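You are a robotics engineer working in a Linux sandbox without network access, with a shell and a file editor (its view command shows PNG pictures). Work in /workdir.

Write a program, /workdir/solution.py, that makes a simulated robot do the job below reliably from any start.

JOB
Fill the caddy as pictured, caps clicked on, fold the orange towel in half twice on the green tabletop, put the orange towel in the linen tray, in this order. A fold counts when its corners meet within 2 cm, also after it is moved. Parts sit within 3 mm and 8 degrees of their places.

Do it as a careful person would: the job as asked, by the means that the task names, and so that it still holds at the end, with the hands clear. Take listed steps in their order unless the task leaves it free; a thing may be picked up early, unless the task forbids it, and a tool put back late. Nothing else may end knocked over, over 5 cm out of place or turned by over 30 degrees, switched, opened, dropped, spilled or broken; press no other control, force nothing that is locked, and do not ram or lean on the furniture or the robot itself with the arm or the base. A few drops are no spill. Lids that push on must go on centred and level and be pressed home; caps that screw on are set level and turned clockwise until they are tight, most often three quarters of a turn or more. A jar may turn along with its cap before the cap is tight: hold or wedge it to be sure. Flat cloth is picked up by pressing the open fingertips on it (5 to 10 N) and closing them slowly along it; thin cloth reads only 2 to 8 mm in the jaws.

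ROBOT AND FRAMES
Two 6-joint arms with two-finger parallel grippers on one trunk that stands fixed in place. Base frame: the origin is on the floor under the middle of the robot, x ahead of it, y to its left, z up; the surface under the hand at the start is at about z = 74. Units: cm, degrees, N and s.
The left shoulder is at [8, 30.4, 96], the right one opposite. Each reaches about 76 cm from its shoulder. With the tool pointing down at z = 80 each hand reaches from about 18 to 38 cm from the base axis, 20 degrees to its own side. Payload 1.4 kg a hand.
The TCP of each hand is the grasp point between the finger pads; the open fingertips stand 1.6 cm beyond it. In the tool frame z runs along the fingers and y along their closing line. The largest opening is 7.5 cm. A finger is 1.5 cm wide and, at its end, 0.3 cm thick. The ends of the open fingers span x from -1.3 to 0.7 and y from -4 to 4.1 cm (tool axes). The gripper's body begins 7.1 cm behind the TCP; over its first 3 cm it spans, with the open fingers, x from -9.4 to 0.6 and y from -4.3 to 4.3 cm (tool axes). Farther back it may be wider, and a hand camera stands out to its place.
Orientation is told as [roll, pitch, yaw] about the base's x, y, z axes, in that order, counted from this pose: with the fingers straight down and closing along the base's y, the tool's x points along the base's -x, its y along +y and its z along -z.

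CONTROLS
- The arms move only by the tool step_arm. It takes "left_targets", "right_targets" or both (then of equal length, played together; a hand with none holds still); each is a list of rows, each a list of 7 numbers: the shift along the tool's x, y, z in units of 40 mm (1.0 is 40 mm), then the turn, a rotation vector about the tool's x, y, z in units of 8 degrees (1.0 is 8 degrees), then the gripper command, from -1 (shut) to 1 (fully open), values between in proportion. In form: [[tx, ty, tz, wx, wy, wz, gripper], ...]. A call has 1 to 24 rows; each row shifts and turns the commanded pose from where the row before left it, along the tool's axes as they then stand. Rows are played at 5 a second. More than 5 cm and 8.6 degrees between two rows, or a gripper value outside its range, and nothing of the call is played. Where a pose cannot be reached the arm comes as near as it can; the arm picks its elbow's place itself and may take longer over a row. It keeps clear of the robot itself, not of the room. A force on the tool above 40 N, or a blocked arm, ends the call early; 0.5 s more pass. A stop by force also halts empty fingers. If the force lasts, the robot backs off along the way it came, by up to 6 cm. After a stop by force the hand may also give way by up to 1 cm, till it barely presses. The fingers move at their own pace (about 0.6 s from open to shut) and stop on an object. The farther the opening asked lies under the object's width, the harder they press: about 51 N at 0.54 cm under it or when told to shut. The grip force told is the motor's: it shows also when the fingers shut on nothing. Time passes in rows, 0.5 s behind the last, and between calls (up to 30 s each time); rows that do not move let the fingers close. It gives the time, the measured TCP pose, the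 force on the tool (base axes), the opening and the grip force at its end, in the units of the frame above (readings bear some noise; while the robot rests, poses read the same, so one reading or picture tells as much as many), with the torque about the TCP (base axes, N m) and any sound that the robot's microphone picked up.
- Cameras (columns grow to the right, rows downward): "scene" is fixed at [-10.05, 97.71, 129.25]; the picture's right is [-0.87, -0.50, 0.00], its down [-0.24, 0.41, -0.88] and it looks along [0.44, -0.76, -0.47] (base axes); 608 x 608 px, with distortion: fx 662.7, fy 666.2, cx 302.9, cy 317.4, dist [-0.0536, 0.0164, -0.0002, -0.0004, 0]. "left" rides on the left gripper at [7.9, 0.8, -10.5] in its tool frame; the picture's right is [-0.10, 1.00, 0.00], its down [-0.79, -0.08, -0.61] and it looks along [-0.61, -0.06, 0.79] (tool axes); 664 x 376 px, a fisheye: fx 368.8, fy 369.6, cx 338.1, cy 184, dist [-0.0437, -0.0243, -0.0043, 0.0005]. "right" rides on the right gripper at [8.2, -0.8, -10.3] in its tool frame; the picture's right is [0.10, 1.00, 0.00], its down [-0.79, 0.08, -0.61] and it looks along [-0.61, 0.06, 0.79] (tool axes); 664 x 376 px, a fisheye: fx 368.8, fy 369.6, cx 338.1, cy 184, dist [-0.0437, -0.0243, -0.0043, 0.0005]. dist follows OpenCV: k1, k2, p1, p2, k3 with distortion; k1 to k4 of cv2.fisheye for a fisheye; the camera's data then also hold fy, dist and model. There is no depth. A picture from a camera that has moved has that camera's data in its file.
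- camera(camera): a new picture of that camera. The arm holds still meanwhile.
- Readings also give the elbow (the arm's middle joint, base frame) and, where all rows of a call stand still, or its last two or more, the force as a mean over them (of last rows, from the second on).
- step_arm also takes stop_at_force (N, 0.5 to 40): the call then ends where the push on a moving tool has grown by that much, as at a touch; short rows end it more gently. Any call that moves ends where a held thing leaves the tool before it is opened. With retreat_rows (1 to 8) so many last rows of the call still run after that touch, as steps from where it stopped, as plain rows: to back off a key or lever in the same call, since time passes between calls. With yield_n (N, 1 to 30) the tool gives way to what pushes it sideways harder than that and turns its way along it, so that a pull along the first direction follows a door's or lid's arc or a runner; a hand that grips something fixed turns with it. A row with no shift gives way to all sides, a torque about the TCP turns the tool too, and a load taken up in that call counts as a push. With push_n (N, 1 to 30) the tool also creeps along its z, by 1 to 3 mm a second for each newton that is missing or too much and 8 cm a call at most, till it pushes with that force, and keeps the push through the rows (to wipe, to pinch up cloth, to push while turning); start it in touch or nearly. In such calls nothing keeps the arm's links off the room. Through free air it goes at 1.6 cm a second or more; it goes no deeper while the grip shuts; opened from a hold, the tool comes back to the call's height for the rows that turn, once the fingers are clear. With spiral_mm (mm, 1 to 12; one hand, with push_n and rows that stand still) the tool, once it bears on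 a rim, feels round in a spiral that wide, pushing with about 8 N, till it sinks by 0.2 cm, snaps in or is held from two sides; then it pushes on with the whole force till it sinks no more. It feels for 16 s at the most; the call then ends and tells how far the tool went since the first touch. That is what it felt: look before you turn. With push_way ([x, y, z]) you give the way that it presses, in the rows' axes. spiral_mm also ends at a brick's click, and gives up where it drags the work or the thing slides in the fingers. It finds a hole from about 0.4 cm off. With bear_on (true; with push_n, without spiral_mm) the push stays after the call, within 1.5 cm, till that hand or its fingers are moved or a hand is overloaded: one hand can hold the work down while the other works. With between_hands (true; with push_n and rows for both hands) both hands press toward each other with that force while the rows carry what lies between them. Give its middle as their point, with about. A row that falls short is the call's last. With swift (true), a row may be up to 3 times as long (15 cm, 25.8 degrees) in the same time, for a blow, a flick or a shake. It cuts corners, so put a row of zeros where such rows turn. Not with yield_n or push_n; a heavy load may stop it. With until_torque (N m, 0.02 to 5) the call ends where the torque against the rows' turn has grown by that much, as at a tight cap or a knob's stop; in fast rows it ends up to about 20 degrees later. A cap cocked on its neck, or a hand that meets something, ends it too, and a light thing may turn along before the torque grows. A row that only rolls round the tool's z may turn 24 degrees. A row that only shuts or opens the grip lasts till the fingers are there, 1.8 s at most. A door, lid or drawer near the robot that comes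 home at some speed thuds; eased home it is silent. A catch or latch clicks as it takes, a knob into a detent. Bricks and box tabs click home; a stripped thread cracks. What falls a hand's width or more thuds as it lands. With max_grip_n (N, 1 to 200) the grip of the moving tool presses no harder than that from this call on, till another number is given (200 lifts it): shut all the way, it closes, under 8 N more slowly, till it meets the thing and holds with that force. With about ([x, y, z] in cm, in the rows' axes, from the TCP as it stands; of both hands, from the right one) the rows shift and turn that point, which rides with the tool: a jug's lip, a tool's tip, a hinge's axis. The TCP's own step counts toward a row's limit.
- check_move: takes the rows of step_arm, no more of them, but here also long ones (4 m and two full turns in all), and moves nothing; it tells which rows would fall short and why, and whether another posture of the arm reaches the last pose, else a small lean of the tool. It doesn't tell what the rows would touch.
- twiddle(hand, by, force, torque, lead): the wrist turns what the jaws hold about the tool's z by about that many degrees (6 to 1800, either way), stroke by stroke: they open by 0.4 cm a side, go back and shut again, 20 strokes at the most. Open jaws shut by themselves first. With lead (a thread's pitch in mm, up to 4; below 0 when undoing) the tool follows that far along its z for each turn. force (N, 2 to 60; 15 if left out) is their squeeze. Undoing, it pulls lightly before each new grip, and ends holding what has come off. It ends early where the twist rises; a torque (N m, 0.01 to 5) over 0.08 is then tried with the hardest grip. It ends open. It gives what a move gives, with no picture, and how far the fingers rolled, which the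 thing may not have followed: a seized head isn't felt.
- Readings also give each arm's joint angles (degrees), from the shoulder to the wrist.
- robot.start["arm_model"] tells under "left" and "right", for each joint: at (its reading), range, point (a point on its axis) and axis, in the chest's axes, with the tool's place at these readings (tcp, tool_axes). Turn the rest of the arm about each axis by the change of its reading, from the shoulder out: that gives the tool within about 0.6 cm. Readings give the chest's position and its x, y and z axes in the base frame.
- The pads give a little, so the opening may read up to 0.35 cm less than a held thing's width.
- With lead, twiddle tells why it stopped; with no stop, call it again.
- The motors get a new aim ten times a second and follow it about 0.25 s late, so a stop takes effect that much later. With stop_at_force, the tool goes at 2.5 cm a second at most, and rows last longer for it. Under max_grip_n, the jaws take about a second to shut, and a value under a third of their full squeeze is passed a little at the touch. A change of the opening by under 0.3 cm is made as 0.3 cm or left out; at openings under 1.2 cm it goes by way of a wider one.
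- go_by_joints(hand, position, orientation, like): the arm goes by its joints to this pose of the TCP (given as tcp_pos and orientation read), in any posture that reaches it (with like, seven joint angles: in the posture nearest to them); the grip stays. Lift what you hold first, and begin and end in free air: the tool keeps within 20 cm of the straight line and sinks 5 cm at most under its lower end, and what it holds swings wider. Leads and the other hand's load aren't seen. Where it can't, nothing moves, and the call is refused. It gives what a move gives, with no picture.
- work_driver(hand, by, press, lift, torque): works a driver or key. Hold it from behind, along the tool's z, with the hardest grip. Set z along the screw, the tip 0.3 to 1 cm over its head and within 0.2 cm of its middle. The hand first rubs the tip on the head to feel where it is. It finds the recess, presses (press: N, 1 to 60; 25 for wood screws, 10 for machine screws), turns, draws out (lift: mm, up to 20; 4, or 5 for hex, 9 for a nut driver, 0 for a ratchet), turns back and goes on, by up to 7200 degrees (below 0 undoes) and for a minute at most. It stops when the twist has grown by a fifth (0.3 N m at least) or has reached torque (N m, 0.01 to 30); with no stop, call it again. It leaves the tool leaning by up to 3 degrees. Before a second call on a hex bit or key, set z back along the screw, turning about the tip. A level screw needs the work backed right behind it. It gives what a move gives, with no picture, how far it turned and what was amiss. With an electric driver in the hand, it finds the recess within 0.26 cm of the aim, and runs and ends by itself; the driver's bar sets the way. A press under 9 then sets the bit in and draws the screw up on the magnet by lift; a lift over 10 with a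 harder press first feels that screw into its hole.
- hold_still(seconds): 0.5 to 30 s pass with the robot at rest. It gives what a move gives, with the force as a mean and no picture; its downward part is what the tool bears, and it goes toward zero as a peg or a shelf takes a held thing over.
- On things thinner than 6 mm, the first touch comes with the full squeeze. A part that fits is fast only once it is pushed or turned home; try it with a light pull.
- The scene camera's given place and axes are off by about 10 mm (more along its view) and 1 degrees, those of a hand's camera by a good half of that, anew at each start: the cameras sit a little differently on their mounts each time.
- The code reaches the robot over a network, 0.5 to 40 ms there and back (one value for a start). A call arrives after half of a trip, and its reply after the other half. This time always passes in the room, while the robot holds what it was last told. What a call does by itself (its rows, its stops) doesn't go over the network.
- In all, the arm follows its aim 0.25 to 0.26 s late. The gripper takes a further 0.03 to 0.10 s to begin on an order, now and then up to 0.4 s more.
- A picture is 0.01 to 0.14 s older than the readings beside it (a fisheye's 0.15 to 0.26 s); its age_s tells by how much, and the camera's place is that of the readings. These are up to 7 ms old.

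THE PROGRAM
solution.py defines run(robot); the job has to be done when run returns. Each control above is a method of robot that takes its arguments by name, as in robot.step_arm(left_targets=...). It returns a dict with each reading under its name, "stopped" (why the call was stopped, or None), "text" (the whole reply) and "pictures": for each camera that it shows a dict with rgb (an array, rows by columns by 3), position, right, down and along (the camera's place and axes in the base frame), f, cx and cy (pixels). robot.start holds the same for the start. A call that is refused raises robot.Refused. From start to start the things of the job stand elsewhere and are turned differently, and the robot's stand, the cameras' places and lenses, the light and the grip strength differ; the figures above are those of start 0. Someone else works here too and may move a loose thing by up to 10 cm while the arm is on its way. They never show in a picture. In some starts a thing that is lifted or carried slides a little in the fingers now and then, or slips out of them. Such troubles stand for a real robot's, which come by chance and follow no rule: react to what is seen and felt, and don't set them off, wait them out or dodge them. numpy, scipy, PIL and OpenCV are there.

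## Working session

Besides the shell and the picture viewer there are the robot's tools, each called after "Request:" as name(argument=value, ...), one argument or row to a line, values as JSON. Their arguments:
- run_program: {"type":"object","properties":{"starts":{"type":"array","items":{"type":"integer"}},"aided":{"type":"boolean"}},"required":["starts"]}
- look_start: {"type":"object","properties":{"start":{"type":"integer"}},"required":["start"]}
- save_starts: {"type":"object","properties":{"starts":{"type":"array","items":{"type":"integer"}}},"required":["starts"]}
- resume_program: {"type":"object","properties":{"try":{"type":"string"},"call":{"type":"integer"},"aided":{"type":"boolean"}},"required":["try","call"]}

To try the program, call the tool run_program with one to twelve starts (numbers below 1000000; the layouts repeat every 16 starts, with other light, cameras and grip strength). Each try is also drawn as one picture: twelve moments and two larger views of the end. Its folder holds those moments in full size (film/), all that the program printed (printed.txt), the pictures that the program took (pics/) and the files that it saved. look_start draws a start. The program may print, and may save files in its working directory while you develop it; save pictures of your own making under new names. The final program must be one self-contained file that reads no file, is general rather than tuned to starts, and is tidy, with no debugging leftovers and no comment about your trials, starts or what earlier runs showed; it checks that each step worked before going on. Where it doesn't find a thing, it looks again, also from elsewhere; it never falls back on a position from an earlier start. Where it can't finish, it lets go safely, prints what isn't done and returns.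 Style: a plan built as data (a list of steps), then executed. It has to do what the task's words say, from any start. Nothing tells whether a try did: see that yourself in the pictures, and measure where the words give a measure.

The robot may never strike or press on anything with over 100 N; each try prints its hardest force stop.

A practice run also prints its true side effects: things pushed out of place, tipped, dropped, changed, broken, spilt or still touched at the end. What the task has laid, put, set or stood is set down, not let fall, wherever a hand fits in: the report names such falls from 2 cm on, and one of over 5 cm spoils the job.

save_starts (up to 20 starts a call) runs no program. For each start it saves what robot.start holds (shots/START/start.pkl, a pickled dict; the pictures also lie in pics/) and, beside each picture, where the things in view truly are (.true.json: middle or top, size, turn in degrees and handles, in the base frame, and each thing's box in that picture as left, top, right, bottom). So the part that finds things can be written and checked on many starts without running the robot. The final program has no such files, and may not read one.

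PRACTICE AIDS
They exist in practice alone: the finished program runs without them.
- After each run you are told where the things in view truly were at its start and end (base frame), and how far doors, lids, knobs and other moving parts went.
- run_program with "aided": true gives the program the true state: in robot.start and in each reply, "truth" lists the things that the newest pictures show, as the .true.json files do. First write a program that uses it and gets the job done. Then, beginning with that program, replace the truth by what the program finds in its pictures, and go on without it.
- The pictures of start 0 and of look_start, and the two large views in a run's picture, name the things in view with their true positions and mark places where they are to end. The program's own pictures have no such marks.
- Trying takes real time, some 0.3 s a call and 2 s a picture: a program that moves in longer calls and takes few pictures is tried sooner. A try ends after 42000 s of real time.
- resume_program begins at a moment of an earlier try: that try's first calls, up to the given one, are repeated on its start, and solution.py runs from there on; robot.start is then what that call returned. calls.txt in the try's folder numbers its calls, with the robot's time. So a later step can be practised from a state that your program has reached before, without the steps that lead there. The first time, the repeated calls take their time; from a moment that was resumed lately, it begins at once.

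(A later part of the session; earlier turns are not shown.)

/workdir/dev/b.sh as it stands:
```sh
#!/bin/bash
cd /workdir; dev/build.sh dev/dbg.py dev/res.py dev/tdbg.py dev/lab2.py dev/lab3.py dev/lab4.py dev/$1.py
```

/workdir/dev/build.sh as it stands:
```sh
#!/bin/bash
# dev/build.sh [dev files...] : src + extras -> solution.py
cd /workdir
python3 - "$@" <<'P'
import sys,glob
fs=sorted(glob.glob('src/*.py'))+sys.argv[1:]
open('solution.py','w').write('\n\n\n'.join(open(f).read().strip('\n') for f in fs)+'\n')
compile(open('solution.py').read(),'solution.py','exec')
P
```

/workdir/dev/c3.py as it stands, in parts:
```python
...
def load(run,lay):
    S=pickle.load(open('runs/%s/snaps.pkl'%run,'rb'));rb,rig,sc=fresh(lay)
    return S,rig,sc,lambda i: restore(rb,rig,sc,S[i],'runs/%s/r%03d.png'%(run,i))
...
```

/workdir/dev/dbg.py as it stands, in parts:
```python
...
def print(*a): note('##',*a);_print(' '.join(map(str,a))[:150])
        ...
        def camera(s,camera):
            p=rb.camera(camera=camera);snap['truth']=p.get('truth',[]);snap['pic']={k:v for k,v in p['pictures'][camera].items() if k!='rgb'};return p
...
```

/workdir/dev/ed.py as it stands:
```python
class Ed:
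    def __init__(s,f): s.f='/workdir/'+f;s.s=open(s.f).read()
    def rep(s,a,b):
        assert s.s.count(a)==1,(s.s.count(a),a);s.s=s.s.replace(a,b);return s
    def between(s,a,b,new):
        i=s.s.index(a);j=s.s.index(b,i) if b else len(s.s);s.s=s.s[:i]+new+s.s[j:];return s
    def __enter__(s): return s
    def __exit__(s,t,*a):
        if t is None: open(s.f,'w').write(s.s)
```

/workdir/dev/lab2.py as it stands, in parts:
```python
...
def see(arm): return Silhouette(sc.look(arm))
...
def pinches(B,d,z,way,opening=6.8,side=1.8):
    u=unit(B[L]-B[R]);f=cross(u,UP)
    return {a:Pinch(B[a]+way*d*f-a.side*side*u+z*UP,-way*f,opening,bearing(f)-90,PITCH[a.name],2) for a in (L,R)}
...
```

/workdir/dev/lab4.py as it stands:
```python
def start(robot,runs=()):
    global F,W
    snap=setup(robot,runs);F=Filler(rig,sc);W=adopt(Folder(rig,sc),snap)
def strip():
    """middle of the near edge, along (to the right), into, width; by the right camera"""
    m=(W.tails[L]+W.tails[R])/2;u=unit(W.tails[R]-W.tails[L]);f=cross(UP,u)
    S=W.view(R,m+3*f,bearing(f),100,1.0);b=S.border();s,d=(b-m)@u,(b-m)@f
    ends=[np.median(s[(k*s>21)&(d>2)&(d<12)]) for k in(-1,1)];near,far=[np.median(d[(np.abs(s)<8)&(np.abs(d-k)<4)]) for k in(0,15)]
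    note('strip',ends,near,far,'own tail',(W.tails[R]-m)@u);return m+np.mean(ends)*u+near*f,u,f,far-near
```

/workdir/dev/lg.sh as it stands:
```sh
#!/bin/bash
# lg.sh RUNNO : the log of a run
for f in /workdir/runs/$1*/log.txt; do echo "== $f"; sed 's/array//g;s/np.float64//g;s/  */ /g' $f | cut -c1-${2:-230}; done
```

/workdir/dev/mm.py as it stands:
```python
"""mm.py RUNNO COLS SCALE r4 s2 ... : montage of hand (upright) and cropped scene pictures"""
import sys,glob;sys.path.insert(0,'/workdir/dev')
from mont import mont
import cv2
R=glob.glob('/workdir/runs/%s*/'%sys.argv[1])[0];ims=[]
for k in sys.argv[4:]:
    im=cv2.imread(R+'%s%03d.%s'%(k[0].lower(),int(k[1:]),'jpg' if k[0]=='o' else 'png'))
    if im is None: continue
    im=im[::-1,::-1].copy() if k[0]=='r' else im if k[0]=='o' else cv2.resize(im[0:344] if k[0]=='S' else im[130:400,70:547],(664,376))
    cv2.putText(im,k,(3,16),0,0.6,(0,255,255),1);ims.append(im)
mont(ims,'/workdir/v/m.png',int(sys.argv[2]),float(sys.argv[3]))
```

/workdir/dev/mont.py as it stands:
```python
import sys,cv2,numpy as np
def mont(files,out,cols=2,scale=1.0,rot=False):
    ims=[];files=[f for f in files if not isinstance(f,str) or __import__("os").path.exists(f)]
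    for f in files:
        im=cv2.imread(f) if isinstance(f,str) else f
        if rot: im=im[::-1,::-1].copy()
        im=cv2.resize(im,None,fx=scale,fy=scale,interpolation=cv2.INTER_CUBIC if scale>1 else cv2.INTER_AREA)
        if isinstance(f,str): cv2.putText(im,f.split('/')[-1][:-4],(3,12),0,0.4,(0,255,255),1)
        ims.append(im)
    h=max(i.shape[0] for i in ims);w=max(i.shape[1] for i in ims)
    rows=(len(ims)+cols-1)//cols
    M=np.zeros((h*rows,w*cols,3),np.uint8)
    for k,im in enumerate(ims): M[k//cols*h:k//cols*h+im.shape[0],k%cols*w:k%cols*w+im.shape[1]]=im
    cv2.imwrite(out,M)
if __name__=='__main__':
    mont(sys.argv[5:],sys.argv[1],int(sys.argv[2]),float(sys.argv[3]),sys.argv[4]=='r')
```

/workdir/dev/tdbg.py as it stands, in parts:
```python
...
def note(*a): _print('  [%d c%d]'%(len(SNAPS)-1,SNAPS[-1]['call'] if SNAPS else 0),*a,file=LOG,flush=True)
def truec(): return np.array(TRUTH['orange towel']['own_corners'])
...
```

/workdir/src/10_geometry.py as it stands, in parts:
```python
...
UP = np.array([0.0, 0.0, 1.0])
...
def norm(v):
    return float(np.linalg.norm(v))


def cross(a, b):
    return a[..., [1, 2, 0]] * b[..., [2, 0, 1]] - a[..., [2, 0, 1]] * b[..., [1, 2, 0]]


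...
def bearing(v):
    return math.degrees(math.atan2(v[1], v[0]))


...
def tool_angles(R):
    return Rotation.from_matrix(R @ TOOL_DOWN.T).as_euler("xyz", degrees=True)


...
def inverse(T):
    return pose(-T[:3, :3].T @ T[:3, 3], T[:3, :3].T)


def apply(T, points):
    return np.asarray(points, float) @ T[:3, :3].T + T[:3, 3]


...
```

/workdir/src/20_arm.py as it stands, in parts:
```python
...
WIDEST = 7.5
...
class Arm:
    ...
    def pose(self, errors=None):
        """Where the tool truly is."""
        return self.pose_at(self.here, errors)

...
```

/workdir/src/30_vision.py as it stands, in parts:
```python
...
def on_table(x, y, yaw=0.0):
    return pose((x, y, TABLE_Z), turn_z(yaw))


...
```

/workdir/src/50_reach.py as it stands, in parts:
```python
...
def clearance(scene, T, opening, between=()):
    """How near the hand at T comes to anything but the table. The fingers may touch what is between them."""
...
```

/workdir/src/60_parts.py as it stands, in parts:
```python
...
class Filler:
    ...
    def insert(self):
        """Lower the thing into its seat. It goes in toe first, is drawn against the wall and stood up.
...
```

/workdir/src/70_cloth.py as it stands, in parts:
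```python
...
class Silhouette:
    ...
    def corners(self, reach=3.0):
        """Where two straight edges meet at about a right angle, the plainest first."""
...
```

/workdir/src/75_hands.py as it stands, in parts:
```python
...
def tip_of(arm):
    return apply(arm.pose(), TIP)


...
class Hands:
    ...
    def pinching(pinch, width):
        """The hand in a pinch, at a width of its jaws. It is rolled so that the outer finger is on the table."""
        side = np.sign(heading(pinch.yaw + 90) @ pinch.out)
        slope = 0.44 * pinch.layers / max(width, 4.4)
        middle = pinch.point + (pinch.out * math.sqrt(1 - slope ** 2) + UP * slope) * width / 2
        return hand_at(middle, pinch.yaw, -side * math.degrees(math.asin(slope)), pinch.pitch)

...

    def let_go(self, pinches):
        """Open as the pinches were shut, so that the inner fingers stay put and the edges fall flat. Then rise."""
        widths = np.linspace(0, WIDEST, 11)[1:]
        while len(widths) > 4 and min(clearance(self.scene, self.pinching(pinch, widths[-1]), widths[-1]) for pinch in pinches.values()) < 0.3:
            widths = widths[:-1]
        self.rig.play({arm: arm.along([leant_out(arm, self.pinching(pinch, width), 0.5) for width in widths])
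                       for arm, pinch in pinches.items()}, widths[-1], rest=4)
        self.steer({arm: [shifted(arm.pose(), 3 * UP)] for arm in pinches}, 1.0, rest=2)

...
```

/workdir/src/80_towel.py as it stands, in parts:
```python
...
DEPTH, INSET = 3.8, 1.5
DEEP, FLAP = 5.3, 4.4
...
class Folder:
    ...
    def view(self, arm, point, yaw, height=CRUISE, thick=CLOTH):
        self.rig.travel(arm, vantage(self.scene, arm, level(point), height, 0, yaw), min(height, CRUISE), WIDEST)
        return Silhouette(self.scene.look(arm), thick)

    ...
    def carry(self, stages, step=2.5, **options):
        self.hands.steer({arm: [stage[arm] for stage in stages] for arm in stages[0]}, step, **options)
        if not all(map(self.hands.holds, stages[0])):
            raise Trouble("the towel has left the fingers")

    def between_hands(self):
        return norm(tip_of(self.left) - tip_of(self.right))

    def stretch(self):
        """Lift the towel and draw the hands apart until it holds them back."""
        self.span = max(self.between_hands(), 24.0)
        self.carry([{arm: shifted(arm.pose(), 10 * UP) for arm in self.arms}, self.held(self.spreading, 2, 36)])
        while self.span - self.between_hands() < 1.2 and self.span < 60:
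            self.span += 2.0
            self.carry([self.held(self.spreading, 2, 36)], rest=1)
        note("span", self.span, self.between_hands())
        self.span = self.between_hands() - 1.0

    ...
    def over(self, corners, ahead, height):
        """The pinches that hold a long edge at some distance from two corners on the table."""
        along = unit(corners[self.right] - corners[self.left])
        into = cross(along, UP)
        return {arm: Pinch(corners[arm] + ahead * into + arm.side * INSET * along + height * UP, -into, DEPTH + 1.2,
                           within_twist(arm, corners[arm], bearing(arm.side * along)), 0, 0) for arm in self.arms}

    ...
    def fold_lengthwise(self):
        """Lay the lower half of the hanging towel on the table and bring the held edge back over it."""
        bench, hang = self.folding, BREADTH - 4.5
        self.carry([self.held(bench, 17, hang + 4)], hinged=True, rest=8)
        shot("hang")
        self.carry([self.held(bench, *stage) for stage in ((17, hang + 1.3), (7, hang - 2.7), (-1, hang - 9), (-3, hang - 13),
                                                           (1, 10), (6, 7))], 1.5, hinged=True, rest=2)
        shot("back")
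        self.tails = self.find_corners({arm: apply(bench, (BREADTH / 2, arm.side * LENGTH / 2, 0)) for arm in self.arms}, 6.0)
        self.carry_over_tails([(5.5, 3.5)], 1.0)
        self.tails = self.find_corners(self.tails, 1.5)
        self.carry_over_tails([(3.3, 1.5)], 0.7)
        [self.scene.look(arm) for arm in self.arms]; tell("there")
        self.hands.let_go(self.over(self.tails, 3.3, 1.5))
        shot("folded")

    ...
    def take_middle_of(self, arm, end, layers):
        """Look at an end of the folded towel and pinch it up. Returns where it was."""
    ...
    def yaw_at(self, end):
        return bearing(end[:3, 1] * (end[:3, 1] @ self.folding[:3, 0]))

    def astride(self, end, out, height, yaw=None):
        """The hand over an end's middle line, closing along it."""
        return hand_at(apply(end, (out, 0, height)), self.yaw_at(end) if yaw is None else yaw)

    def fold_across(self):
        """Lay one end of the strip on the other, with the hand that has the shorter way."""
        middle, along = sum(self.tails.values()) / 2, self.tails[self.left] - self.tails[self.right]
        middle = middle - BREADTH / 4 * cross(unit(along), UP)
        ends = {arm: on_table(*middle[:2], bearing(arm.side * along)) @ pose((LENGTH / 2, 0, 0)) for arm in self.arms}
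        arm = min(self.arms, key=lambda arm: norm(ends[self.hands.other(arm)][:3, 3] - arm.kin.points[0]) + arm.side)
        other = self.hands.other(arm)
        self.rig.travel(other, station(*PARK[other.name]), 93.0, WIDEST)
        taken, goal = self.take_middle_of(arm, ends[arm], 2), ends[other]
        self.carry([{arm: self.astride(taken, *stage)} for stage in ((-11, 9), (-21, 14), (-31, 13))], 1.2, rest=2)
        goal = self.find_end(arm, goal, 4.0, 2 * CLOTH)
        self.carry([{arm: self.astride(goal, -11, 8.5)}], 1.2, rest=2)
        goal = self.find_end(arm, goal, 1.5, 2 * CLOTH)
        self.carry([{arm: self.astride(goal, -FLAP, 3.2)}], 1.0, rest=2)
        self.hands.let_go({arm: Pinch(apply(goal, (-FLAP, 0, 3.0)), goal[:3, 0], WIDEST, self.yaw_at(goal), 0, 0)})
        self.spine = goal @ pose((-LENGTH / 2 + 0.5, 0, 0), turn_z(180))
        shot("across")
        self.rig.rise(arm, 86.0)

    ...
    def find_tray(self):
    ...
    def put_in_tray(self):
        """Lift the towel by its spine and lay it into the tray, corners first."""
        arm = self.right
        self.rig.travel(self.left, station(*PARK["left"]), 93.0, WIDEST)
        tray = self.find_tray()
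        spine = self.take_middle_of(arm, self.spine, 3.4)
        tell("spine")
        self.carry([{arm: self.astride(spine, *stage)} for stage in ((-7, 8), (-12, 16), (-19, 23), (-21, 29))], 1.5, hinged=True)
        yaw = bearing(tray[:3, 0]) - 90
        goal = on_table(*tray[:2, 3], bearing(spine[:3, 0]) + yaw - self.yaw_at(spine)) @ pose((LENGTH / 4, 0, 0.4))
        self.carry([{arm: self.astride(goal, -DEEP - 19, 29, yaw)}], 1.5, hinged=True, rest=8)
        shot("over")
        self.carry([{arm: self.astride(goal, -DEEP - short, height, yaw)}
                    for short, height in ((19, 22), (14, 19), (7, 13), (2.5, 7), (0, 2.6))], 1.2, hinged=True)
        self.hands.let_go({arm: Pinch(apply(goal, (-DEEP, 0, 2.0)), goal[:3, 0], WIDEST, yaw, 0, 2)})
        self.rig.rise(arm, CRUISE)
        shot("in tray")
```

View /workdir/v/m.png

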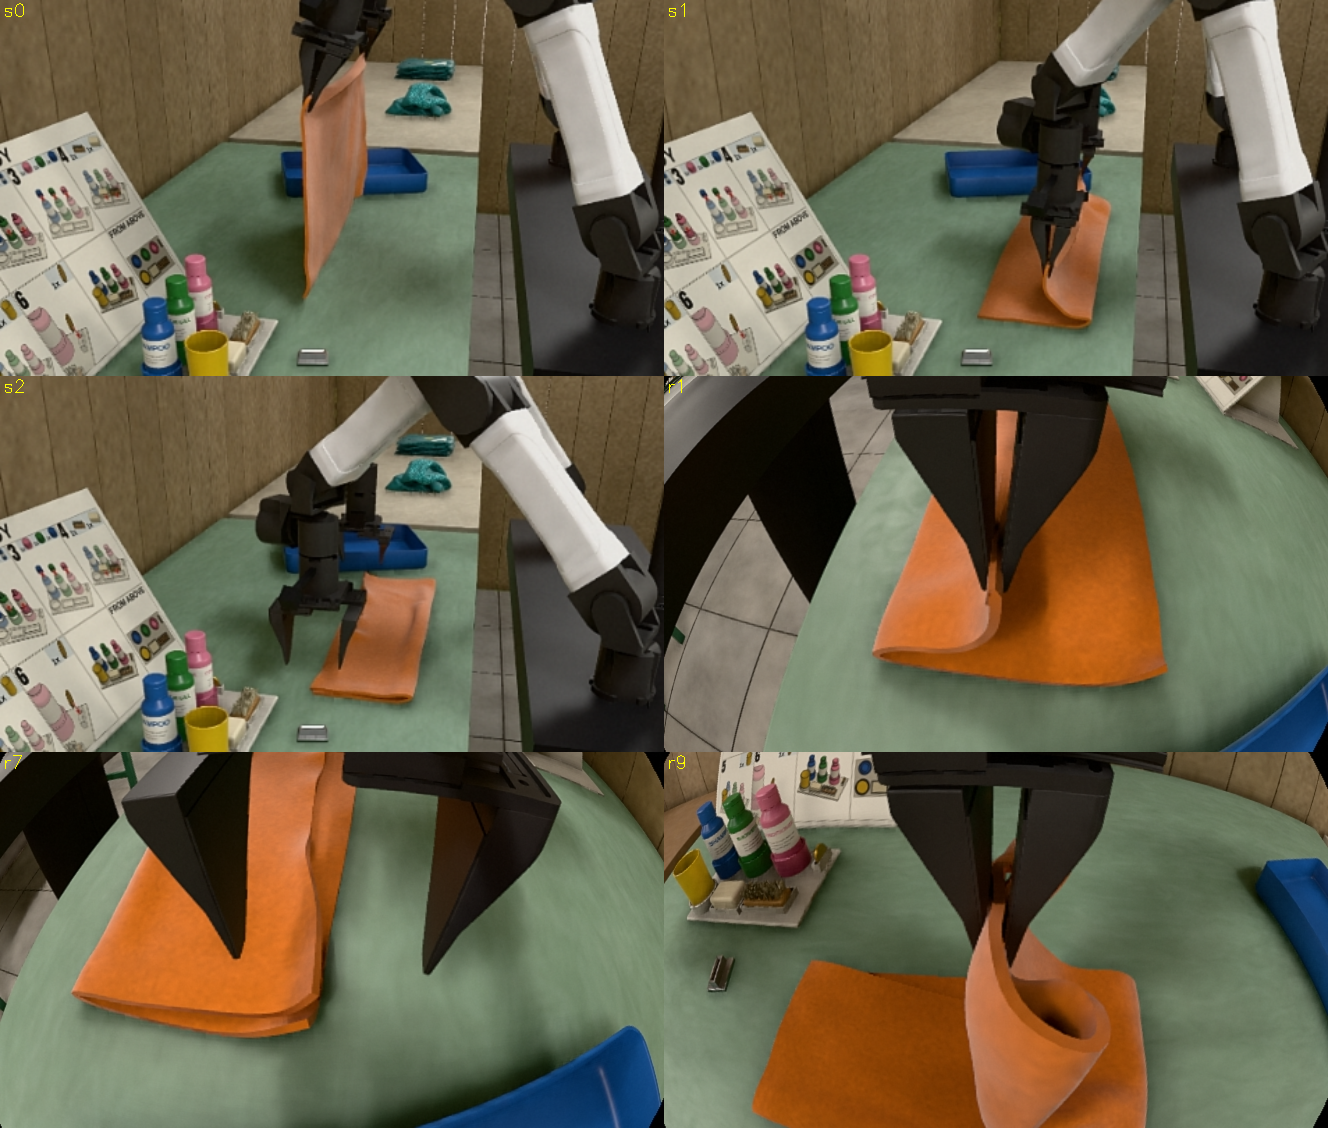

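```bash
cd /workdir; python3 - <<'P'
import sys,re;sys.path.insert(0,'dev')
from ed import Ed
with Ed('src/75_hands.py') as e:
    e.rep('''    def let_go(self, pinches):''','''    def let_go(self, pinches, opening):''')
    e.rep('''        widths = np.linspace(0, WIDEST, 11)[1:]
        while len(widths) > 4 and min(clearance(self.scene, self.pinching(pinch, widths[-1]), widths[-1]) for pinch in pinches.values()) < 0.3:
            widths = widths[:-1]
''','''        widths = np.linspace(0, opening, 11)[1:]
''')
    e.rep("}, widths[-1], rest=4)","}, opening, rest=4)")
with Ed('src/80_towel.py') as e:
    e.rep("self.span = self.between_hands() - 1.0","self.span = self.between_hands() + 0.5")
    e.rep("        into = cross(along, UP)\n","        into, inset = cross(along, UP), (norm(corners[self.right] - corners[self.left]) - self.span) / 2\n")
    e.rep("arm.side * INSET * along + height","arm.side * inset * along + height")
    e.rep("[(3.3, 1.5)]","[(3.3, 1.8)]");e.rep("self.over(self.tails, 3.3, 1.5))","self.over(self.tails, 3.3, 1.8), 6.0)")
    e.rep("self.yaw_at(goal), 0, 0)})","self.yaw_at(goal), 0, 0)}, 6.5)");e.rep("WIDEST, yaw, 0, 2)})","WIDEST, yaw, 0, 2)}, 6.5)")
    e.rep("((19, 22), (14, 19)","((18, 22), (13.5, 19)");e.rep("-DEEP - 19, 29","-DEEP - 18, 29")
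P
cat > dev/e39.py <<'E'
def body(robot):
    start(robot,['061_start36']);W.span+=1.5;W.fold_lengthwise();see(L);see(R);W.fold_across();W.put_in_tray();W.view(R,sc.tray.pose()[:3,3],-50,92)
E
dev/b.sh e39
```

```text
(no output)
```

Request:
resume_program(
  try="061_start36",
  call=422,
  aided=true,
)

```text
start 36: the program ran to its end; ended at 810 s after 58 calls; force stops 0; side effects: none; picture: runs/068_start36/film.png
truly, at the start (base frame, cm): shampoo bottle middle [27.8, 17.7, 79.1], turned 49.0 degrees; shower gel bottle middle [33.2, 44.6, 79.1], turned -77.0 degrees; conditioner bottle middle [30.1, 26.5, 79.1], turned -146.0 degrees; tooth mug middle [29.7, 38.2, 77.5], turned -1.0 degrees; guest soap middle [31.7, 8.3, 75.1], turned 63.0 degrees; small nail brush middle [45.9, 48.0, 75.2], turned 119.0 degrees; shower coin middle [50.6, 10.3, 75.8], turned -77.0 degrees; blue bottle cap middle [47.5, 15.9, 75.0], turned -74.0 degrees; green bottle cap middle [40.4, 38.8, 75.0], turned 72.0 degrees; pink bottle cap middle [36.2, 20.1, 75.0], turned 7.0 degrees; orange towel middle [44.5, -6.0, 76.1], its own corners [[42.2, -0.8, 74.2], [54.1, -11.9, 74.3], [48.3, -18.4, 74.7], [35.1, 3.6, 74.3]], 25% lying open; green tabletop top [57.0, -6.0, 74.0], turned 90.0 degrees; kit basket top [50.6, -46.2, 74.4], turned -71.0 degrees; token holder middle [50.8, 10.3, 74.7], turned -77.0 degrees; shower caddy middle [55.0, 31.5, 75.7], turned -90.0 degrees
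truly, at the end (base frame, cm): shampoo bottle middle [58.1, 38.7, 79.9], turned 83.0 degrees; shower gel bottle middle [58.2, 32.5, 79.9], turned -97.0 degrees; conditioner bottle middle [58.2, 26.3, 79.9], turned -146.0 degrees; tooth mug middle [51.9, 39.2, 78.3], turned -10.0 degrees; guest soap middle [51.8, 33.2, 75.9], turned 91.0 degrees; small nail brush middle [51.8, 26.5, 76.1], turned 91.0 degrees; shower coin middle [58.4, 21.8, 76.1], turned -89.0 degrees; blue bottle cap middle [58.1, 38.7, 84.9], turned -54.0 degrees; green bottle cap middle [58.2, 32.5, 84.9], turned 62.0 degrees; pink bottle cap middle [58.2, 26.3, 84.9], turned 18.0 degrees; orange towel middle [50.6, -44.6, 75.9], its own corners [[61.0, -49.5, 74.7], [63.2, -47.5, 76.6], [64.6, -47.0, 74.7], [61.9, -48.2, 75.1]], 25% lying open; green tabletop top [57.0, -6.0, 74.0], turned 90.0 degrees; kit basket top [50.6, -46.2, 74.4], turned -71.0 degrees; linen tray middle [50.6, -46.2, 76.2], turned -71.0 degrees; token holder middle [41.9, 28.7, 74.7], turned -77.0 degrees; shower caddy middle [54.9, 31.5, 75.7], turned -90.0 degrees
```

```bash
cd /workdir; dev/lg.sh 068;python3 dev/mm.py 068 3 0.7 s0 r1 r6 r7 r8 r9 r12 s4 r13
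```

```text
== /workdir/runs/068_start36/log.txt
 [-1 c0] resumed 061_start36 33 0.024494897427828358
 [-1 c0] s0 hang 45.3 18.2 77.3 | 46.4 -30.6 77.4 | 45.6 -31.2 103.3 | 44.5 17.0 105.4 sides 48.8 25.9 48.3 28.1 open 0.09 L 45.3 16.5 103.5 0.41 R 45.3 -30.6 103.4 0.43
 [-1 c0] s1 back 44.1 17.8 74.4 | 43.9 -30.9 75.7 | 34.3 -31.4 80.8 | 34.7 16.7 83.1 sides 48.7 10.9 48.2 12.9 open 0.57 L 35.0 16.1 81.0 0.41 R 34.3 -30.6 81.0 0.41
 [0 c428] corners left [43. 18.] [([44.2, 17.3], 92, 0.23, -137)]
 [1 c429] corners right [ 43. -32.] [([44.2, -31.1], 103, 0.54, 145)]
 [2 c431] corners left [44.24 17.3 ] [([44.2, 17.4], 91, 0.15, -136)]
 [3 c432] corners right [ 44.23 -31.13] [([44.0, -31.0], 111, 0.51, 143)]
 [5 c435] there 44.3 17.8 74.4 | 43.9 -30.9 75.6 | 40.8 -31.1 75.9 | 41.0 17.2 77.9 sides 48.7 3.1 48.3 4.8 open 0.5 L 41.2 16.7 75.9 0.41 R 40.6 -30.4 75.9 0.41
 [5 c435] s2 folded 44.3 17.9 74.3 | 44.1 -31.1 75.1 | 44.8 -30.3 75.8 | 44.8 18.8 74.6 sides 49.0 1.3 49.1 1.1 open 0.51 L 43.2 18.2 78.5 5.97 R 43.7 -31.4 78.8 6.0
 [8 c443] end right [ 36.47 -31.79] 60 33 [([0.24, 0.33, 0.37]), ([8.51, 8.71, 8.99])]
 [8 c443] pinched [('right', ([ 37.7 , -26.83]), 0, 0, 0.99)] [1.16]
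 [9 c451] end right [36.74 18.21] 61 34 [([-1.09, -0.89, -0.77]), ([-8.5 , -8.38, -8.26])]
 [10 c453] end right [37.62 17.32] 61 34 [([-0.17, -0.01, 0.14]), ([-7.55, -7.42, -7.11])]
 [10 c453] s3 across 44.4 17.1 74.3 | 43.9 17.2 76.4 | 44.7 18.1 75.3 | 44.7 17.9 74.7 sides 2.2 1.6 0.6 0.9 open 0.26 L 30.7 44.0 97.4 7.48 R 37.4 15.9 79.1 6.47
 [12 c463] end right [37.4 -7.19] 60 34 [([-0.06, 0.12, 0.26]), ([8.11, 8.41, 8.55])]
 [12 c463] pinched [('right', ([38.34, -2.02]), 0, 0, 0.87)] [0.9]
 [12 c463] spine 44.2 17.0 74.3 | 43.7 17.0 76.3 | 44.5 17.9 75.3 | 44.5 17.8 74.7 sides 2.1 1.6 0.6 0.9 open 0.23 L 30.3 44.0 97.2 7.48 R 38.4 -2.2 76.0 0.87
 [12 c463] s4 over 61.1 -46.0 80.8 | 67.5 -47.1 86.5 | 66.5 -47.2 83.9 | 61.7 -46.0 81.8 sides 8.6 2.8 5.4 1.2 open 0.1 L 30.3 44.0 97.2 7.48 R 61.0 -43.4 103.2 0.81
 [12 c463] s5 in tray 61.0 -49.5 74.7 | 63.2 -47.5 76.6 | 64.6 -47.0 74.7 | 61.9 -48.2 75.1 sides 3.5 2.4 3.0 1.6 open 0.25 L 30.3 44.0 97.2 7.48 R 40.7 -50.4 88.2 6.53
```

View /workdir/v/m.png

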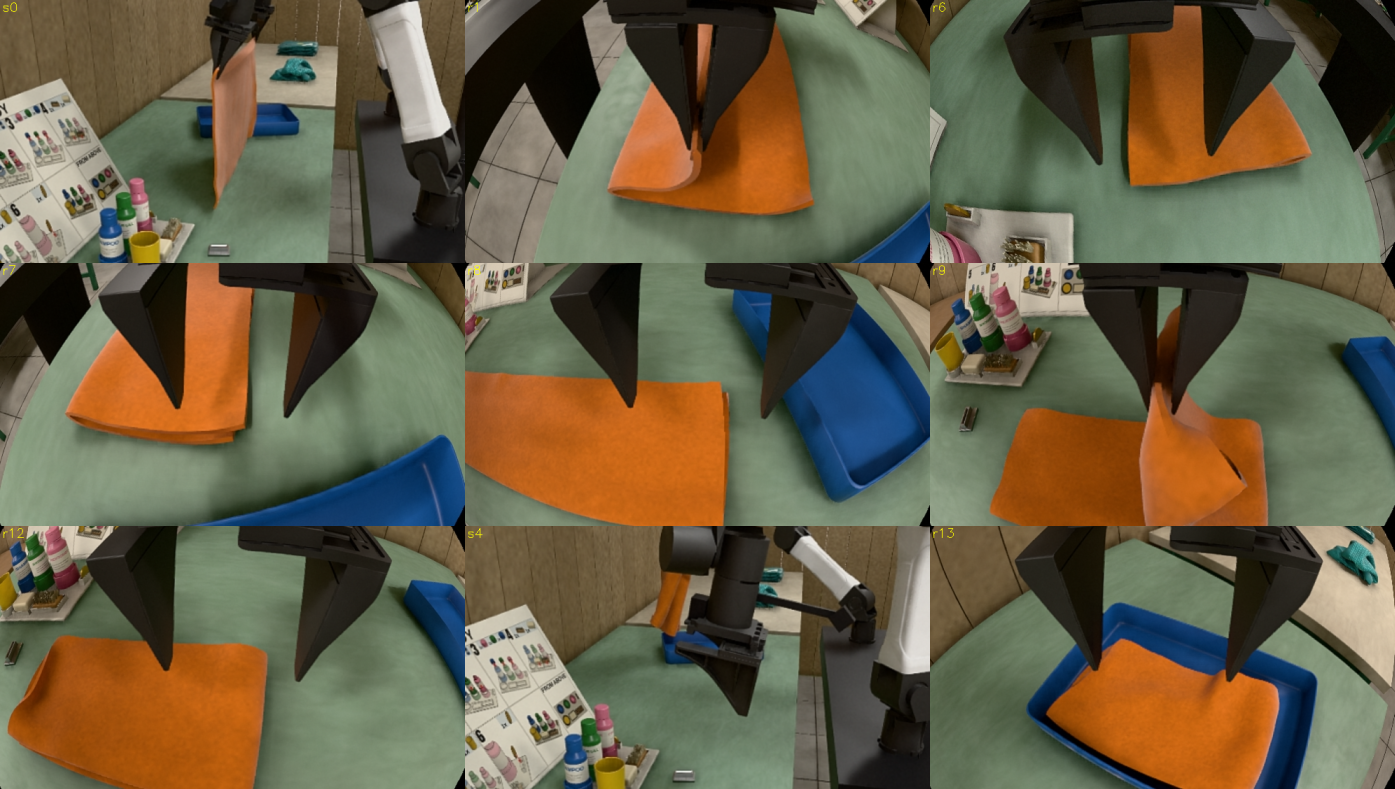

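```bash
cd /workdir; cat > dev/e40.py <<'E'
def rel(label,G):
    rig.robot.camera(camera='right');C=apply(inverse(G),truec());f=lambda v:' '.join('%.1f'%x for x in v)
    note(label,'out',f(-C[:,0]),'| across',f(C[:,1]),'| z',f(C[:,2]),'| max %.1f'%cdist(C[:,:2],C[:,:2]).max(),'tip',f(apply(inverse(G),tip_of(R))*(-1,1,1)),R.width,'roll',round(tool_angles(R.pose()[:3,:3])[0]))
V=[((19,22),(14,19),(7,13),(2.5,7),(0,2.6)),((19.5,21.5),(12,19.5),(7,16),(3,10),(0.5,5),(0,2.6)),((21.5,22.5),(19,21.5),(12,20),(7,16),(2,10),(-0.5,5),(-0.5,2.6)),((19,22),(8,20),(2,16),(-3,10),(-5,7))]
def body(robot):
    start(robot,['061_start36']);W.span+=1.5;W.fold_lengthwise();W.fold_across()
    tray=W.find_tray();spine=W.take_middle_of(R,W.spine,3.4);rel('took',spine@pose((-12.5,0,0)));see(R)
    W.carry([{R:W.astride(spine,*s)} for s in((-7,8),(-12,16),(-19,23),(-21,29))],1.5,hinged=True)
    yaw=bearing(tray[:3,0])-90;G=on_table(*tray[:2,3],bearing(spine[:3,0])+yaw-W.yaw_at(spine));goal=G@pose((12.5,0,.4))
    def to(*st,step=1.2,**k): W.carry([{R:W.astride(goal,-DEEP-s,h,yaw)} for s,h in st],step,hinged=True,**k)
    to((-5,29),step=1.5,rest=8);rel('near',G)
    for k,v in enumerate(V):
        to((v[0][0],28),step=1.5,rest=6);rel('V%d over'%k,G)
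        to(*v[:2],rest=2);rel('  a',G);to(v[2],rest=1);rel('  b',G);to(*v[3:],rest=2);rel('  end',G);see(R)
        to((3,9),(9,17),(16,24),step=2)
E
dev/b.sh e40
```

```text
(no output)
```

Request:
resume_program(
  try="061_start36",
  call=422,
  aided=true,
)

```text
start 36: the program ran to its end; ended at 861 s after 90 calls; force stops 0; side effects: kit towel is still touched; picture: runs/069_start36/film.png
truly, at the start (base frame, cm): shampoo bottle middle [27.8, 17.7, 79.1], turned 49.0 degrees; shower gel bottle middle [33.2, 44.6, 79.1], turned -77.0 degrees; conditioner bottle middle [30.1, 26.5, 79.1], turned -146.0 degrees; tooth mug middle [29.7, 38.2, 77.5], turned -1.0 degrees; guest soap middle [31.7, 8.3, 75.1], turned 63.0 degrees; small nail brush middle [45.9, 48.0, 75.2], turned 119.0 degrees; shower coin middle [50.6, 10.3, 75.8], turned -77.0 degrees; blue bottle cap middle [47.5, 15.9, 75.0], turned -74.0 degrees; green bottle cap middle [40.4, 38.8, 75.0], turned 72.0 degrees; pink bottle cap middle [36.2, 20.1, 75.0], turned 7.0 degrees; orange towel middle [44.5, -6.0, 76.1], its own corners [[42.2, -0.8, 74.2], [54.1, -11.9, 74.3], [48.3, -18.4, 74.7], [35.1, 3.6, 74.3]], 25% lying open; green tabletop top [57.0, -6.0, 74.0], turned 90.0 degrees; kit basket top [50.6, -46.2, 74.4], turned -71.0 degrees; token holder middle [50.8, 10.3, 74.7], turned -77.0 degrees; shower caddy middle [55.0, 31.5, 75.7], turned -90.0 degrees
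truly, at the end (base frame, cm): shampoo bottle middle [58.1, 38.7, 79.9], turned 83.0 degrees; shower gel bottle middle [58.2, 32.5, 79.9], turned -97.0 degrees; conditioner bottle middle [58.2, 26.3, 79.9], turned -146.0 degrees; tooth mug middle [51.9, 39.2, 78.3], turned -10.0 degrees; guest soap middle [51.8, 33.2, 75.9], turned 91.0 degrees; small nail brush middle [51.8, 26.5, 76.1], turned 91.0 degrees; shower coin middle [58.4, 21.8, 76.1], turned -89.0 degrees; blue bottle cap middle [58.1, 38.7, 84.9], turned -54.0 degrees; green bottle cap middle [58.2, 32.5, 84.9], turned 62.0 degrees; pink bottle cap middle [58.2, 26.3, 84.9], turned 18.0 degrees; orange towel middle [59.9, -43.0, 88.3], its own corners [[62.7, -49.7, 75.4], [65.5, -48.9, 80.2], [64.2, -48.5, 77.2], [63.2, -48.7, 75.6]], 9% lying open; green tabletop top [57.0, -6.0, 74.0], turned 90.0 degrees; kit basket top [50.6, -46.2, 74.4], turned -71.0 degrees; linen tray middle [50.6, -46.2, 76.2], turned -71.0 degrees; token holder middle [41.9, 28.7, 74.7], turned -77.0 degrees; shower caddy middle [54.9, 31.5, 75.7], turned -90.0 degrees
```

```bash
cd /workdir; dev/lg.sh 069 | grep -v "corners\| end right"
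```

```text
== /workdir/runs/069_start36/log.txt
 [-1 c0] resumed 061_start36 33 0.024494897427828358
 [-1 c0] s0 hang 45.4 18.3 77.4 | 46.2 -30.4 77.2 | 45.5 -31.2 103.1 | 44.7 17.0 105.5 sides 48.7 25.9 48.3 28.1 open 0.09 L 45.5 16.5 103.6 0.41 R 45.3 -30.6 103.2 0.43
 [-1 c0] s1 back 44.0 18.0 74.4 | 44.1 -30.8 75.7 | 34.4 -31.3 80.8 | 34.7 16.7 83.1 sides 48.8 11.0 48.1 12.8 open 0.57 L 35.0 16.2 81.0 0.41 R 34.3 -30.6 81.0 0.41
 [5 c435] there 44.2 18.0 74.4 | 44.1 -30.8 75.6 | 41.2 -30.9 76.0 | 41.3 17.3 77.9 sides 48.8 2.9 48.2 4.6 open 0.5 L 41.5 16.7 75.8 0.41 R 41.1 -30.3 76.0 0.41
 [5 c435] s2 folded 44.2 18.0 74.3 | 44.3 -31.0 75.1 | 45.3 -30.2 75.9 | 45.0 18.7 74.6 sides 49.0 1.5 48.9 1.1 open 0.51 L 43.4 18.3 78.4 5.97 R 43.8 -31.3 78.8 6.0
 [6 c441] pinched [('right', ([ 38.27, -26.7 ]), 0, 0, 1.04)] [1.19]
 [8 c451] s3 across 44.2 17.2 74.3 | 43.5 17.1 76.5 | 44.5 17.9 75.3 | 44.9 17.8 74.6 sides 2.3 1.8 0.8 1.0 open 0.26 L 30.6 44.0 97.5 7.48 R 37.7 16.1 79.6 6.55
 [10 c460] pinched [('right', ([38.42, -2.06]), 0, 0, 0.9)] [0.9]
 [10 c460] took out 11.8 11.5 12.4 12.4 | across 5.8 5.0 6.1 6.4 | z 0.3 2.4 1.3 0.7 | max 1.7 tip -7.5 0.1 1.8 0.9 roll 19
 [11 c467] near out -14.2 -8.0 -9.2 -14.1 | across 4.0 6.9 6.7 4.6 | z 6.2 11.5 9.1 7.6 | max 6.8 tip -11.9 0.4 29.1 0.84 roll 20
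 [11 c467] V0 over out 9.0 15.2 14.6 9.2 | across 3.6 7.0 7.1 4.1 | z 5.6 11.6 9.0 7.2 | max 7.1 tip 11.4 0.1 27.9 0.84 roll 42
 [11 c467] a out 10.5 11.9 12.6 10.0 | across 7.3 6.8 6.9 7.2 | z 0.7 2.5 0.7 1.3 | max 2.7 tip 7.3 0.2 19.5 0.84 roll 23
 [11 c467] b out 11.0 11.6 13.3 10.4 | across 7.4 6.7 6.7 7.5 | z 0.7 2.6 1.3 1.2 | max 3.0 tip -0.1 0.1 14.2 0.81 roll 3
 [11 c467] end out 11.0 11.6 13.3 10.5 | across 7.4 6.7 6.7 7.4 | z 0.7 2.6 1.2 1.2 | max 2.9 tip -7.2 0.2 3.0 0.81 roll 0
 [12 c481] V1 over out 10.8 15.2 14.3 11.3 | across 5.2 7.3 7.1 5.4 | z 5.5 11.3 8.7 7.0 | max 4.9 tip 12.1 0.0 27.8 0.81 roll 43
 [12 c481] a out 9.7 9.6 10.3 9.2 | across 7.2 7.0 6.9 7.1 | z 0.7 3.0 1.0 1.4 | max 1.1 tip 5.1 0.1 20.3 0.81 roll 21
 [12 c481] b out 9.7 9.1 10.5 9.1 | across 7.3 7.0 7.0 7.2 | z 0.7 2.6 1.7 1.3 | max 1.4 tip -0.0 0.1 15.5 0.81 roll 6
 [12 c481] end out 9.8 9.2 10.6 9.3 | across 7.2 7.1 7.0 7.1 | z 0.7 2.6 1.7 1.3 | max 1.4 tip -6.6 0.7 3.5 0.81 roll 1
 [13 c491] V2 over out 13.6 17.2 16.6 14.0 | across 5.6 6.8 6.7 5.6 | z 5.7 11.3 8.7 6.9 | max 3.8 tip 14.0 0.0 28.0 0.81 roll 47
 [13 c491] a out 17.2 18.8 19.2 17.5 | across 7.7 7.3 7.1 7.5 | z 4.1 5.7 3.3 4.9 | max 2.1 tip 11.9 0.3 22.2 0.81 roll 34
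 [13 c491] b out 17.6 15.9 17.8 17.6 | across 7.5 7.2 6.9 7.4 | z 4.2 6.5 5.5 4.9 | max 1.9 tip 5.4 0.1 20.5 0.81 roll 21
 [13 c491] end out 10.7 9.6 11.1 11.0 | across 7.2 6.6 6.3 6.9 | z 0.7 2.8 1.8 1.2 | max 1.6 tip -7.7 0.2 3.1 0.81 roll 1
 [14 c501] V3 over out 10.6 15.2 14.2 11.6 | across 4.8 6.2 5.8 4.8 | z 5.6 11.0 8.2 6.3 | max 4.8 tip 11.5 -0.3 28.1 0.81 roll 43
 [14 c501] a out 6.5 5.9 7.1 7.3 | across 7.1 6.8 6.6 6.4 | z 0.7 2.8 1.4 0.8 | max 1.4 tip 1.0 0.1 20.5 0.78 roll 13
 [14 c501] b out 6.8 5.5 7.1 7.4 | across 7.3 7.0 6.7 6.6 | z 0.7 2.4 1.7 1.1 | max 2.0 tip -4.4 0.6 16.3 0.78 roll 2
 [14 c501] end out 6.7 5.5 7.1 7.3 | across 7.3 7.0 6.7 6.5 | z 0.7 2.8 1.7 1.1 | max 1.9 tip -12.1 0.4 7.3 0.78 roll 0
```

```bash
cd /workdir; dev/lg.sh 061 260 | head -42; python3 dev/mm.py 061 3 0.7 s0 s1 s2 s3 s4 s5
```

```text
== /workdir/runs/061_start36/log.txt
 [-1 c0] resumed 050_start36 92 0.014142135623730649
 [9 c277] benches [(([36., -7.]), 0), (([28., -7.]), 0)] [44.76 -7.2 74. ] [ 50.51 -47.05 18.96]
 [12 c284] took 0.9 [6.09 3.11 0.27] [-0.08 -5.25 10.65] [-0. -5. -0.35] [0.17 0.18 0.25]
 [15 c296] holder [42.47 28.42 11.69] [41.9 28.7 74.7]
 [19 c307] pinched [('right', ([ 50.23, -13.41]), 47, -5, 0.49)] [0.49]
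 [20 c314] pinched [('left', ([39.11, 2.03]), 28, -5, 0.67)] [0.7]
 [20 c314] span 50.0 48.57911384433568
 [20 c314] s0 hang 27.2 10.4 80.0 | 26.4 -30.7 96.9 | 21.9 -23.8 87.8 | 22.2 17.8 100.2 sides 44.4 12.3 43.4 22.1 open 0.25 L 24.5 16.1 100.4 0.64 R 24.2 -30.5 100.0 0.46
 [20 c314] s1 laid 39.6 10.3 74.3 | 53.3 -27.2 75.3 | 44.7 -23.9 74.3 | 49.1 14.7 78.1 sides 39.9 9.3 39.0 11.1 open 0.4 L 51.4 12.7 78.2 0.64 R 50.9 -27.2 77.7 0.46
 [21 c340] corners left [36. 9.] [([39.9, 9.8], 88, 0.26, -26), ([52.5, 19.1], 112, 0.57, -75)]
 [22 c342] corners left [39.9 9.76] [([39.8, 9.8], 90, 0.17, -27)]
 [22 c342] pinched [('left', ([43.84, 9.6 ]), -72, 0, 0.43)] [0.43]
 [23 c348] corners right [ 36. -23.] []
 [25 c352] pinched [('right', ([ 45.06, -19.25]), -52, -5, 0.49)] [0.49]
 [25 c352] span 56.95730237014352 54.806217478685106
 [25 c352] s2 hang 23.9 20.6 103.0 | 26.7 -21.4 81.5 | 27.8 -33.5 103.1 | 30.6 3.5 84.9 sides 47.3 24.8 41.3 25.8 open 0.21 L 24.2 19.0 103.3 0.41 R 24.0 -33.6 103.1 0.49
 [25 c352] s3 laid 51.2 14.6 78.4 | 42.9 -21.8 74.3 | 55.0 -27.0 78.2 | 53.1 6.4 74.3 sides 37.6 13.7 33.7 9.4 open 0.34 L 51.5 12.5 78.4 0.41 R 51.0 -27.2 77.8 0.49
 [26 c380] corners right [ 36. -23.] [([54.3, -33.0], 102, 0.94, 90)]
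 [28 c384] pinched [('right', ([ 46.11, -20.81]), -53, -5, 0.38)] [0.38]
 [28 c384] span 45.92794940225071 44.045293339695256
 [28 c384] s4 hang 24.0 16.1 103.2 | 23.1 -28.2 103.5 | 35.1 -30.4 80.2 | 27.5 16.3 77.6 sides 44.3 26.3 47.4 25.8 open 0.23 L 24.3 14.4 103.3 0.41 R 24.1 -28.5 103.1 0.35
 [28 c384] s5 laid 51.6 14.9 78.5 | 50.3 -26.6 79.2 | 36.5 -33.5 74.3 | 31.8 15.7 74.3 sides 41.5 16.2 49.4 20.3 open 0.73 L 51.9 12.8 78.5 0.41 R 51.0 -27.1 78.0 0.35
 [29 c404] corners left [36. 15.] [([32.2, 15.3], 91, 0.26, -45)]
 [30 c406] corners left [32.19 15.32] [([31.9, 15.2], 94, 0.24, -44)]
 [30 c406] pinched [('left', ([35.72, 13.68]), -91, 0, 0.41)] [0.46]
 [31 c412] corners right [ 36. -29.] [([36.0, -33.5], 97, 0.32, 50)]
 [32 c414] corners right [ 36.03 -33.47] [([35.8, -33.4], 98, 0.27, 51)]
 [32 c414] pinched [('right', ([ 39.34, -31.32]), 99, 0, 0.43)] [0.43]
 [32 c414] span 49.35015720637361 47.37329939658535
 [33 c422] s6 hang 27.8 18.0 77.6 | 28.5 -30.9 77.3 | 26.3 -31.3 103.3 | 25.7 16.6 105.6 sides 48.9 26.1 48.0 28.1 open 0.12 L 26.3 16.0 103.7 0.41 R 26.1 -30.5 103.8 0.43
 [33 c422] s7 back 28.6 17.9 74.3 | 30.0 -31.5 74.3 | 37.1 -30.9 81.1 | 37.4 16.4 83.0 sides 49.4 9.8 47.3 12.5 open 0.56 L 37.7 15.8 80.9 0.41 R 37.1 -30.1 81.2 0.41
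 [34 c428] corners left [28. 18.] [([28.7, 17.5], 91, 0.15, -44)]
 [35 c429] corners right [ 28. -32.] [([29.6, -31.7], 97, 0.32, 46)]
 [35 c429] s8 overhang 27.9 18.0 74.3 | 29.7 -31.5 74.3 | 30.7 -31.0 74.9 | 27.5 17.1 75.8 sides 49.5 1.3 48.2 1.8 open 0.5 L 26.9 16.0 78.2 7.51 R 28.0 -30.2 78.6 7.45
 [36 c434] corners left [26.17 17.52] [([28.1, 17.7], 100, 0.72, -48)]
 [37 c435] corners right [ 27.11 -31.74] [([29.6, -31.7], 94, 0.29, 46)]
 [37 c435] pinched [('left', ([31.9 , 16.32]), -88, 0, 0.7), ('right', ([ 33.35, -30.04]), 92, 0, 0.64)] [0.75, 0.67]
 [39 c442] took 31.9 17.4 76.9 | 33.2 -30.7 75.9 | 33.2 -30.9 77.4 | 31.7 16.1 79.3 sides 48.1 1.5 47.1 2.7 open 0.42 L 32.3 15.9 76.1 0.7 R 33.3 -29.9 76.1 0.64
 [40 c444] corners left [28.67 17.52] []
 [41 c445] corners right [ 29.61 -31.74] []
 [41 c445] ## TROUBLE the towel's corners do not lie flat
```

View /workdir/v/m.png

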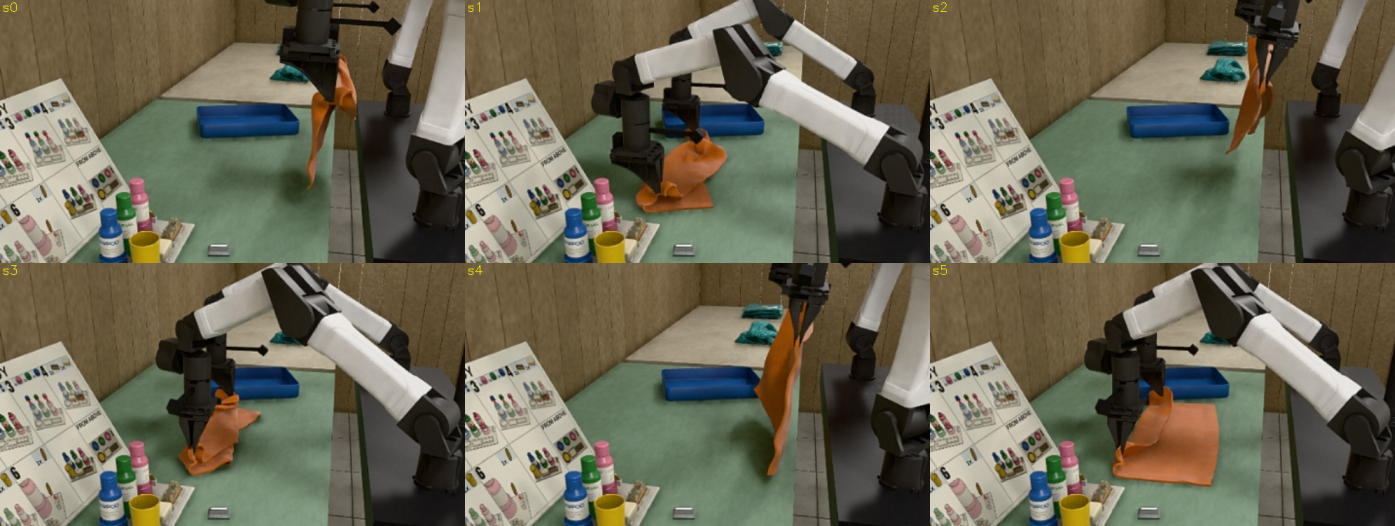

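```bash
cd /workdir && python3 - <<'P'
import json,glob,numpy as np,sys
sys.path.insert(0,'dev');import lay2
for k in range(16):
    T={}
    for f in glob.glob('shots/%d/**/*.true.json'%k,recursive=True):
        d=json.load(open(f))
        for t in (d if isinstance(d,list) else d.get('things',d)): T[t['name']]=t
    C=np.array(T['orange towel']['own_corners'])[:,:2];d=C[1]-C[3];l=lay2.LAY[k]
    print(k,'c3',C[3],'c1',C[1],'dir',round(np.degrees(np.arctan2(d[1],d[0]))),'L',round(np.hypot(*(C[3]-(8,30.4)))),'R',round(np.hypot(*(C[1]-(8,-30.4)))),'tray',np.round(l['tray']),'holder',np.round(l['holder']),'front',round(l['front']),'caddy',np.round(l['caddy']))
P
```

```text
0 c3 [33.3  2.5] c1 [ 48.2 -20.5] dir -57 L 38 R 41 tray [ 37. -36.  -8.] holder [28. 24.] front 13 caddy [45. 36.]
1 c3 [29.3 -4.9] c1 [ 52.2 -15.1] dir -24 L 41 R 47 tray [ 41. -39. -18.] holder [33. 28.] front 18 caddy [50. 36.]
2 c3 [30.7 -9.9] c1 [ 54.1 -17.4] dir -18 L 46 R 48 tray [ 50. -45.   6.] holder [46. 12.] front 18 caddy [50. 26.]
3 c3 [ 37.4 -12.3] c1 [ 60.3 -21.5] dir -22 L 52 R 53 tray [ 37. -48.  -2.] holder [31. 18.] front 18 caddy [50. 26.]
4 c3 [35.1  3.6] c1 [ 54.1 -11.9] dir -39 L 38 R 50 tray [ 51. -46.  19.] holder [51. 10.] front 23 caddy [55. 32.]
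5 c3 [43.6  4.9] c1 [ 58.5 -14.3] dir -52 L 44 R 53 tray [ 40. -38.  -2.] holder [43. 29.] front 23 caddy [55. 42.]
6 c3 [37.9 -8. ] c1 [ 58.8 -22.5] dir -35 L 49 R 51 tray [ 42. -57.  13.] holder [27.  7.] front 18 caddy [50. 22.]
7 c3 [47.4 -3. ] c1 [ 63.  -21.8] dir -50 L 52 R 56 tray [ 48. -46.   1.] holder [51.  6.] front 28 caddy [60. 26.]
8 c3 [38.  -2.1] c1 [ 62.2 -13.9] dir -26 L 44 R 57 tray [ 49. -40.  -6.] holder [43. 13.] front 23 caddy [55. 32.]
9 c3 [49.1 -2.6] c1 [ 59.2 -24.7] dir -65 L 53 R 52 tray [ 54. -44.  13.] holder [42. 10.] front 28 caddy [60. 32.]
10 c3 [42.1  5.3] c1 [ 55.8 -18.5] dir -60 L 42 R 49 tray [ 56. -46.   9.] holder [34. 15.] front 28 caddy [60. 36.]
11 c3 [38.7 -7.2] c1 [ 56.9 -23.9] dir -43 L 49 R 49 tray [ 52. -50. -11.] holder [53. 10.] front 28 caddy [60. 32.]
12 c3 [ 27.9 -13.4] c1 [ 50.9 -28.2] dir -33 L 48 R 43 tray [ 46. -58.  19.] holder [47.  2.] front 18 caddy [50. 22.]
13 c3 [37.1 -4.6] c1 [ 60.5 -13.2] dir -20 L 46 R 55 tray [ 43. -33.  -2.] holder [38. 25.] front 23 caddy [55. 36.]
14 c3 [37.2  3.9] c1 [ 54.9 -12.7] dir -43 L 39 R 50 tray [ 42. -44.  24.] holder [28. 15.] front 13 caddy [45. 36.]
15 c3 [35.1 -5.1] c1 [ 54.1 -20.2] dir -38 L 45 R 47 tray [ 50. -52. -10.] holder [38. 20.] front 18 caddy [50. 32.]
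```

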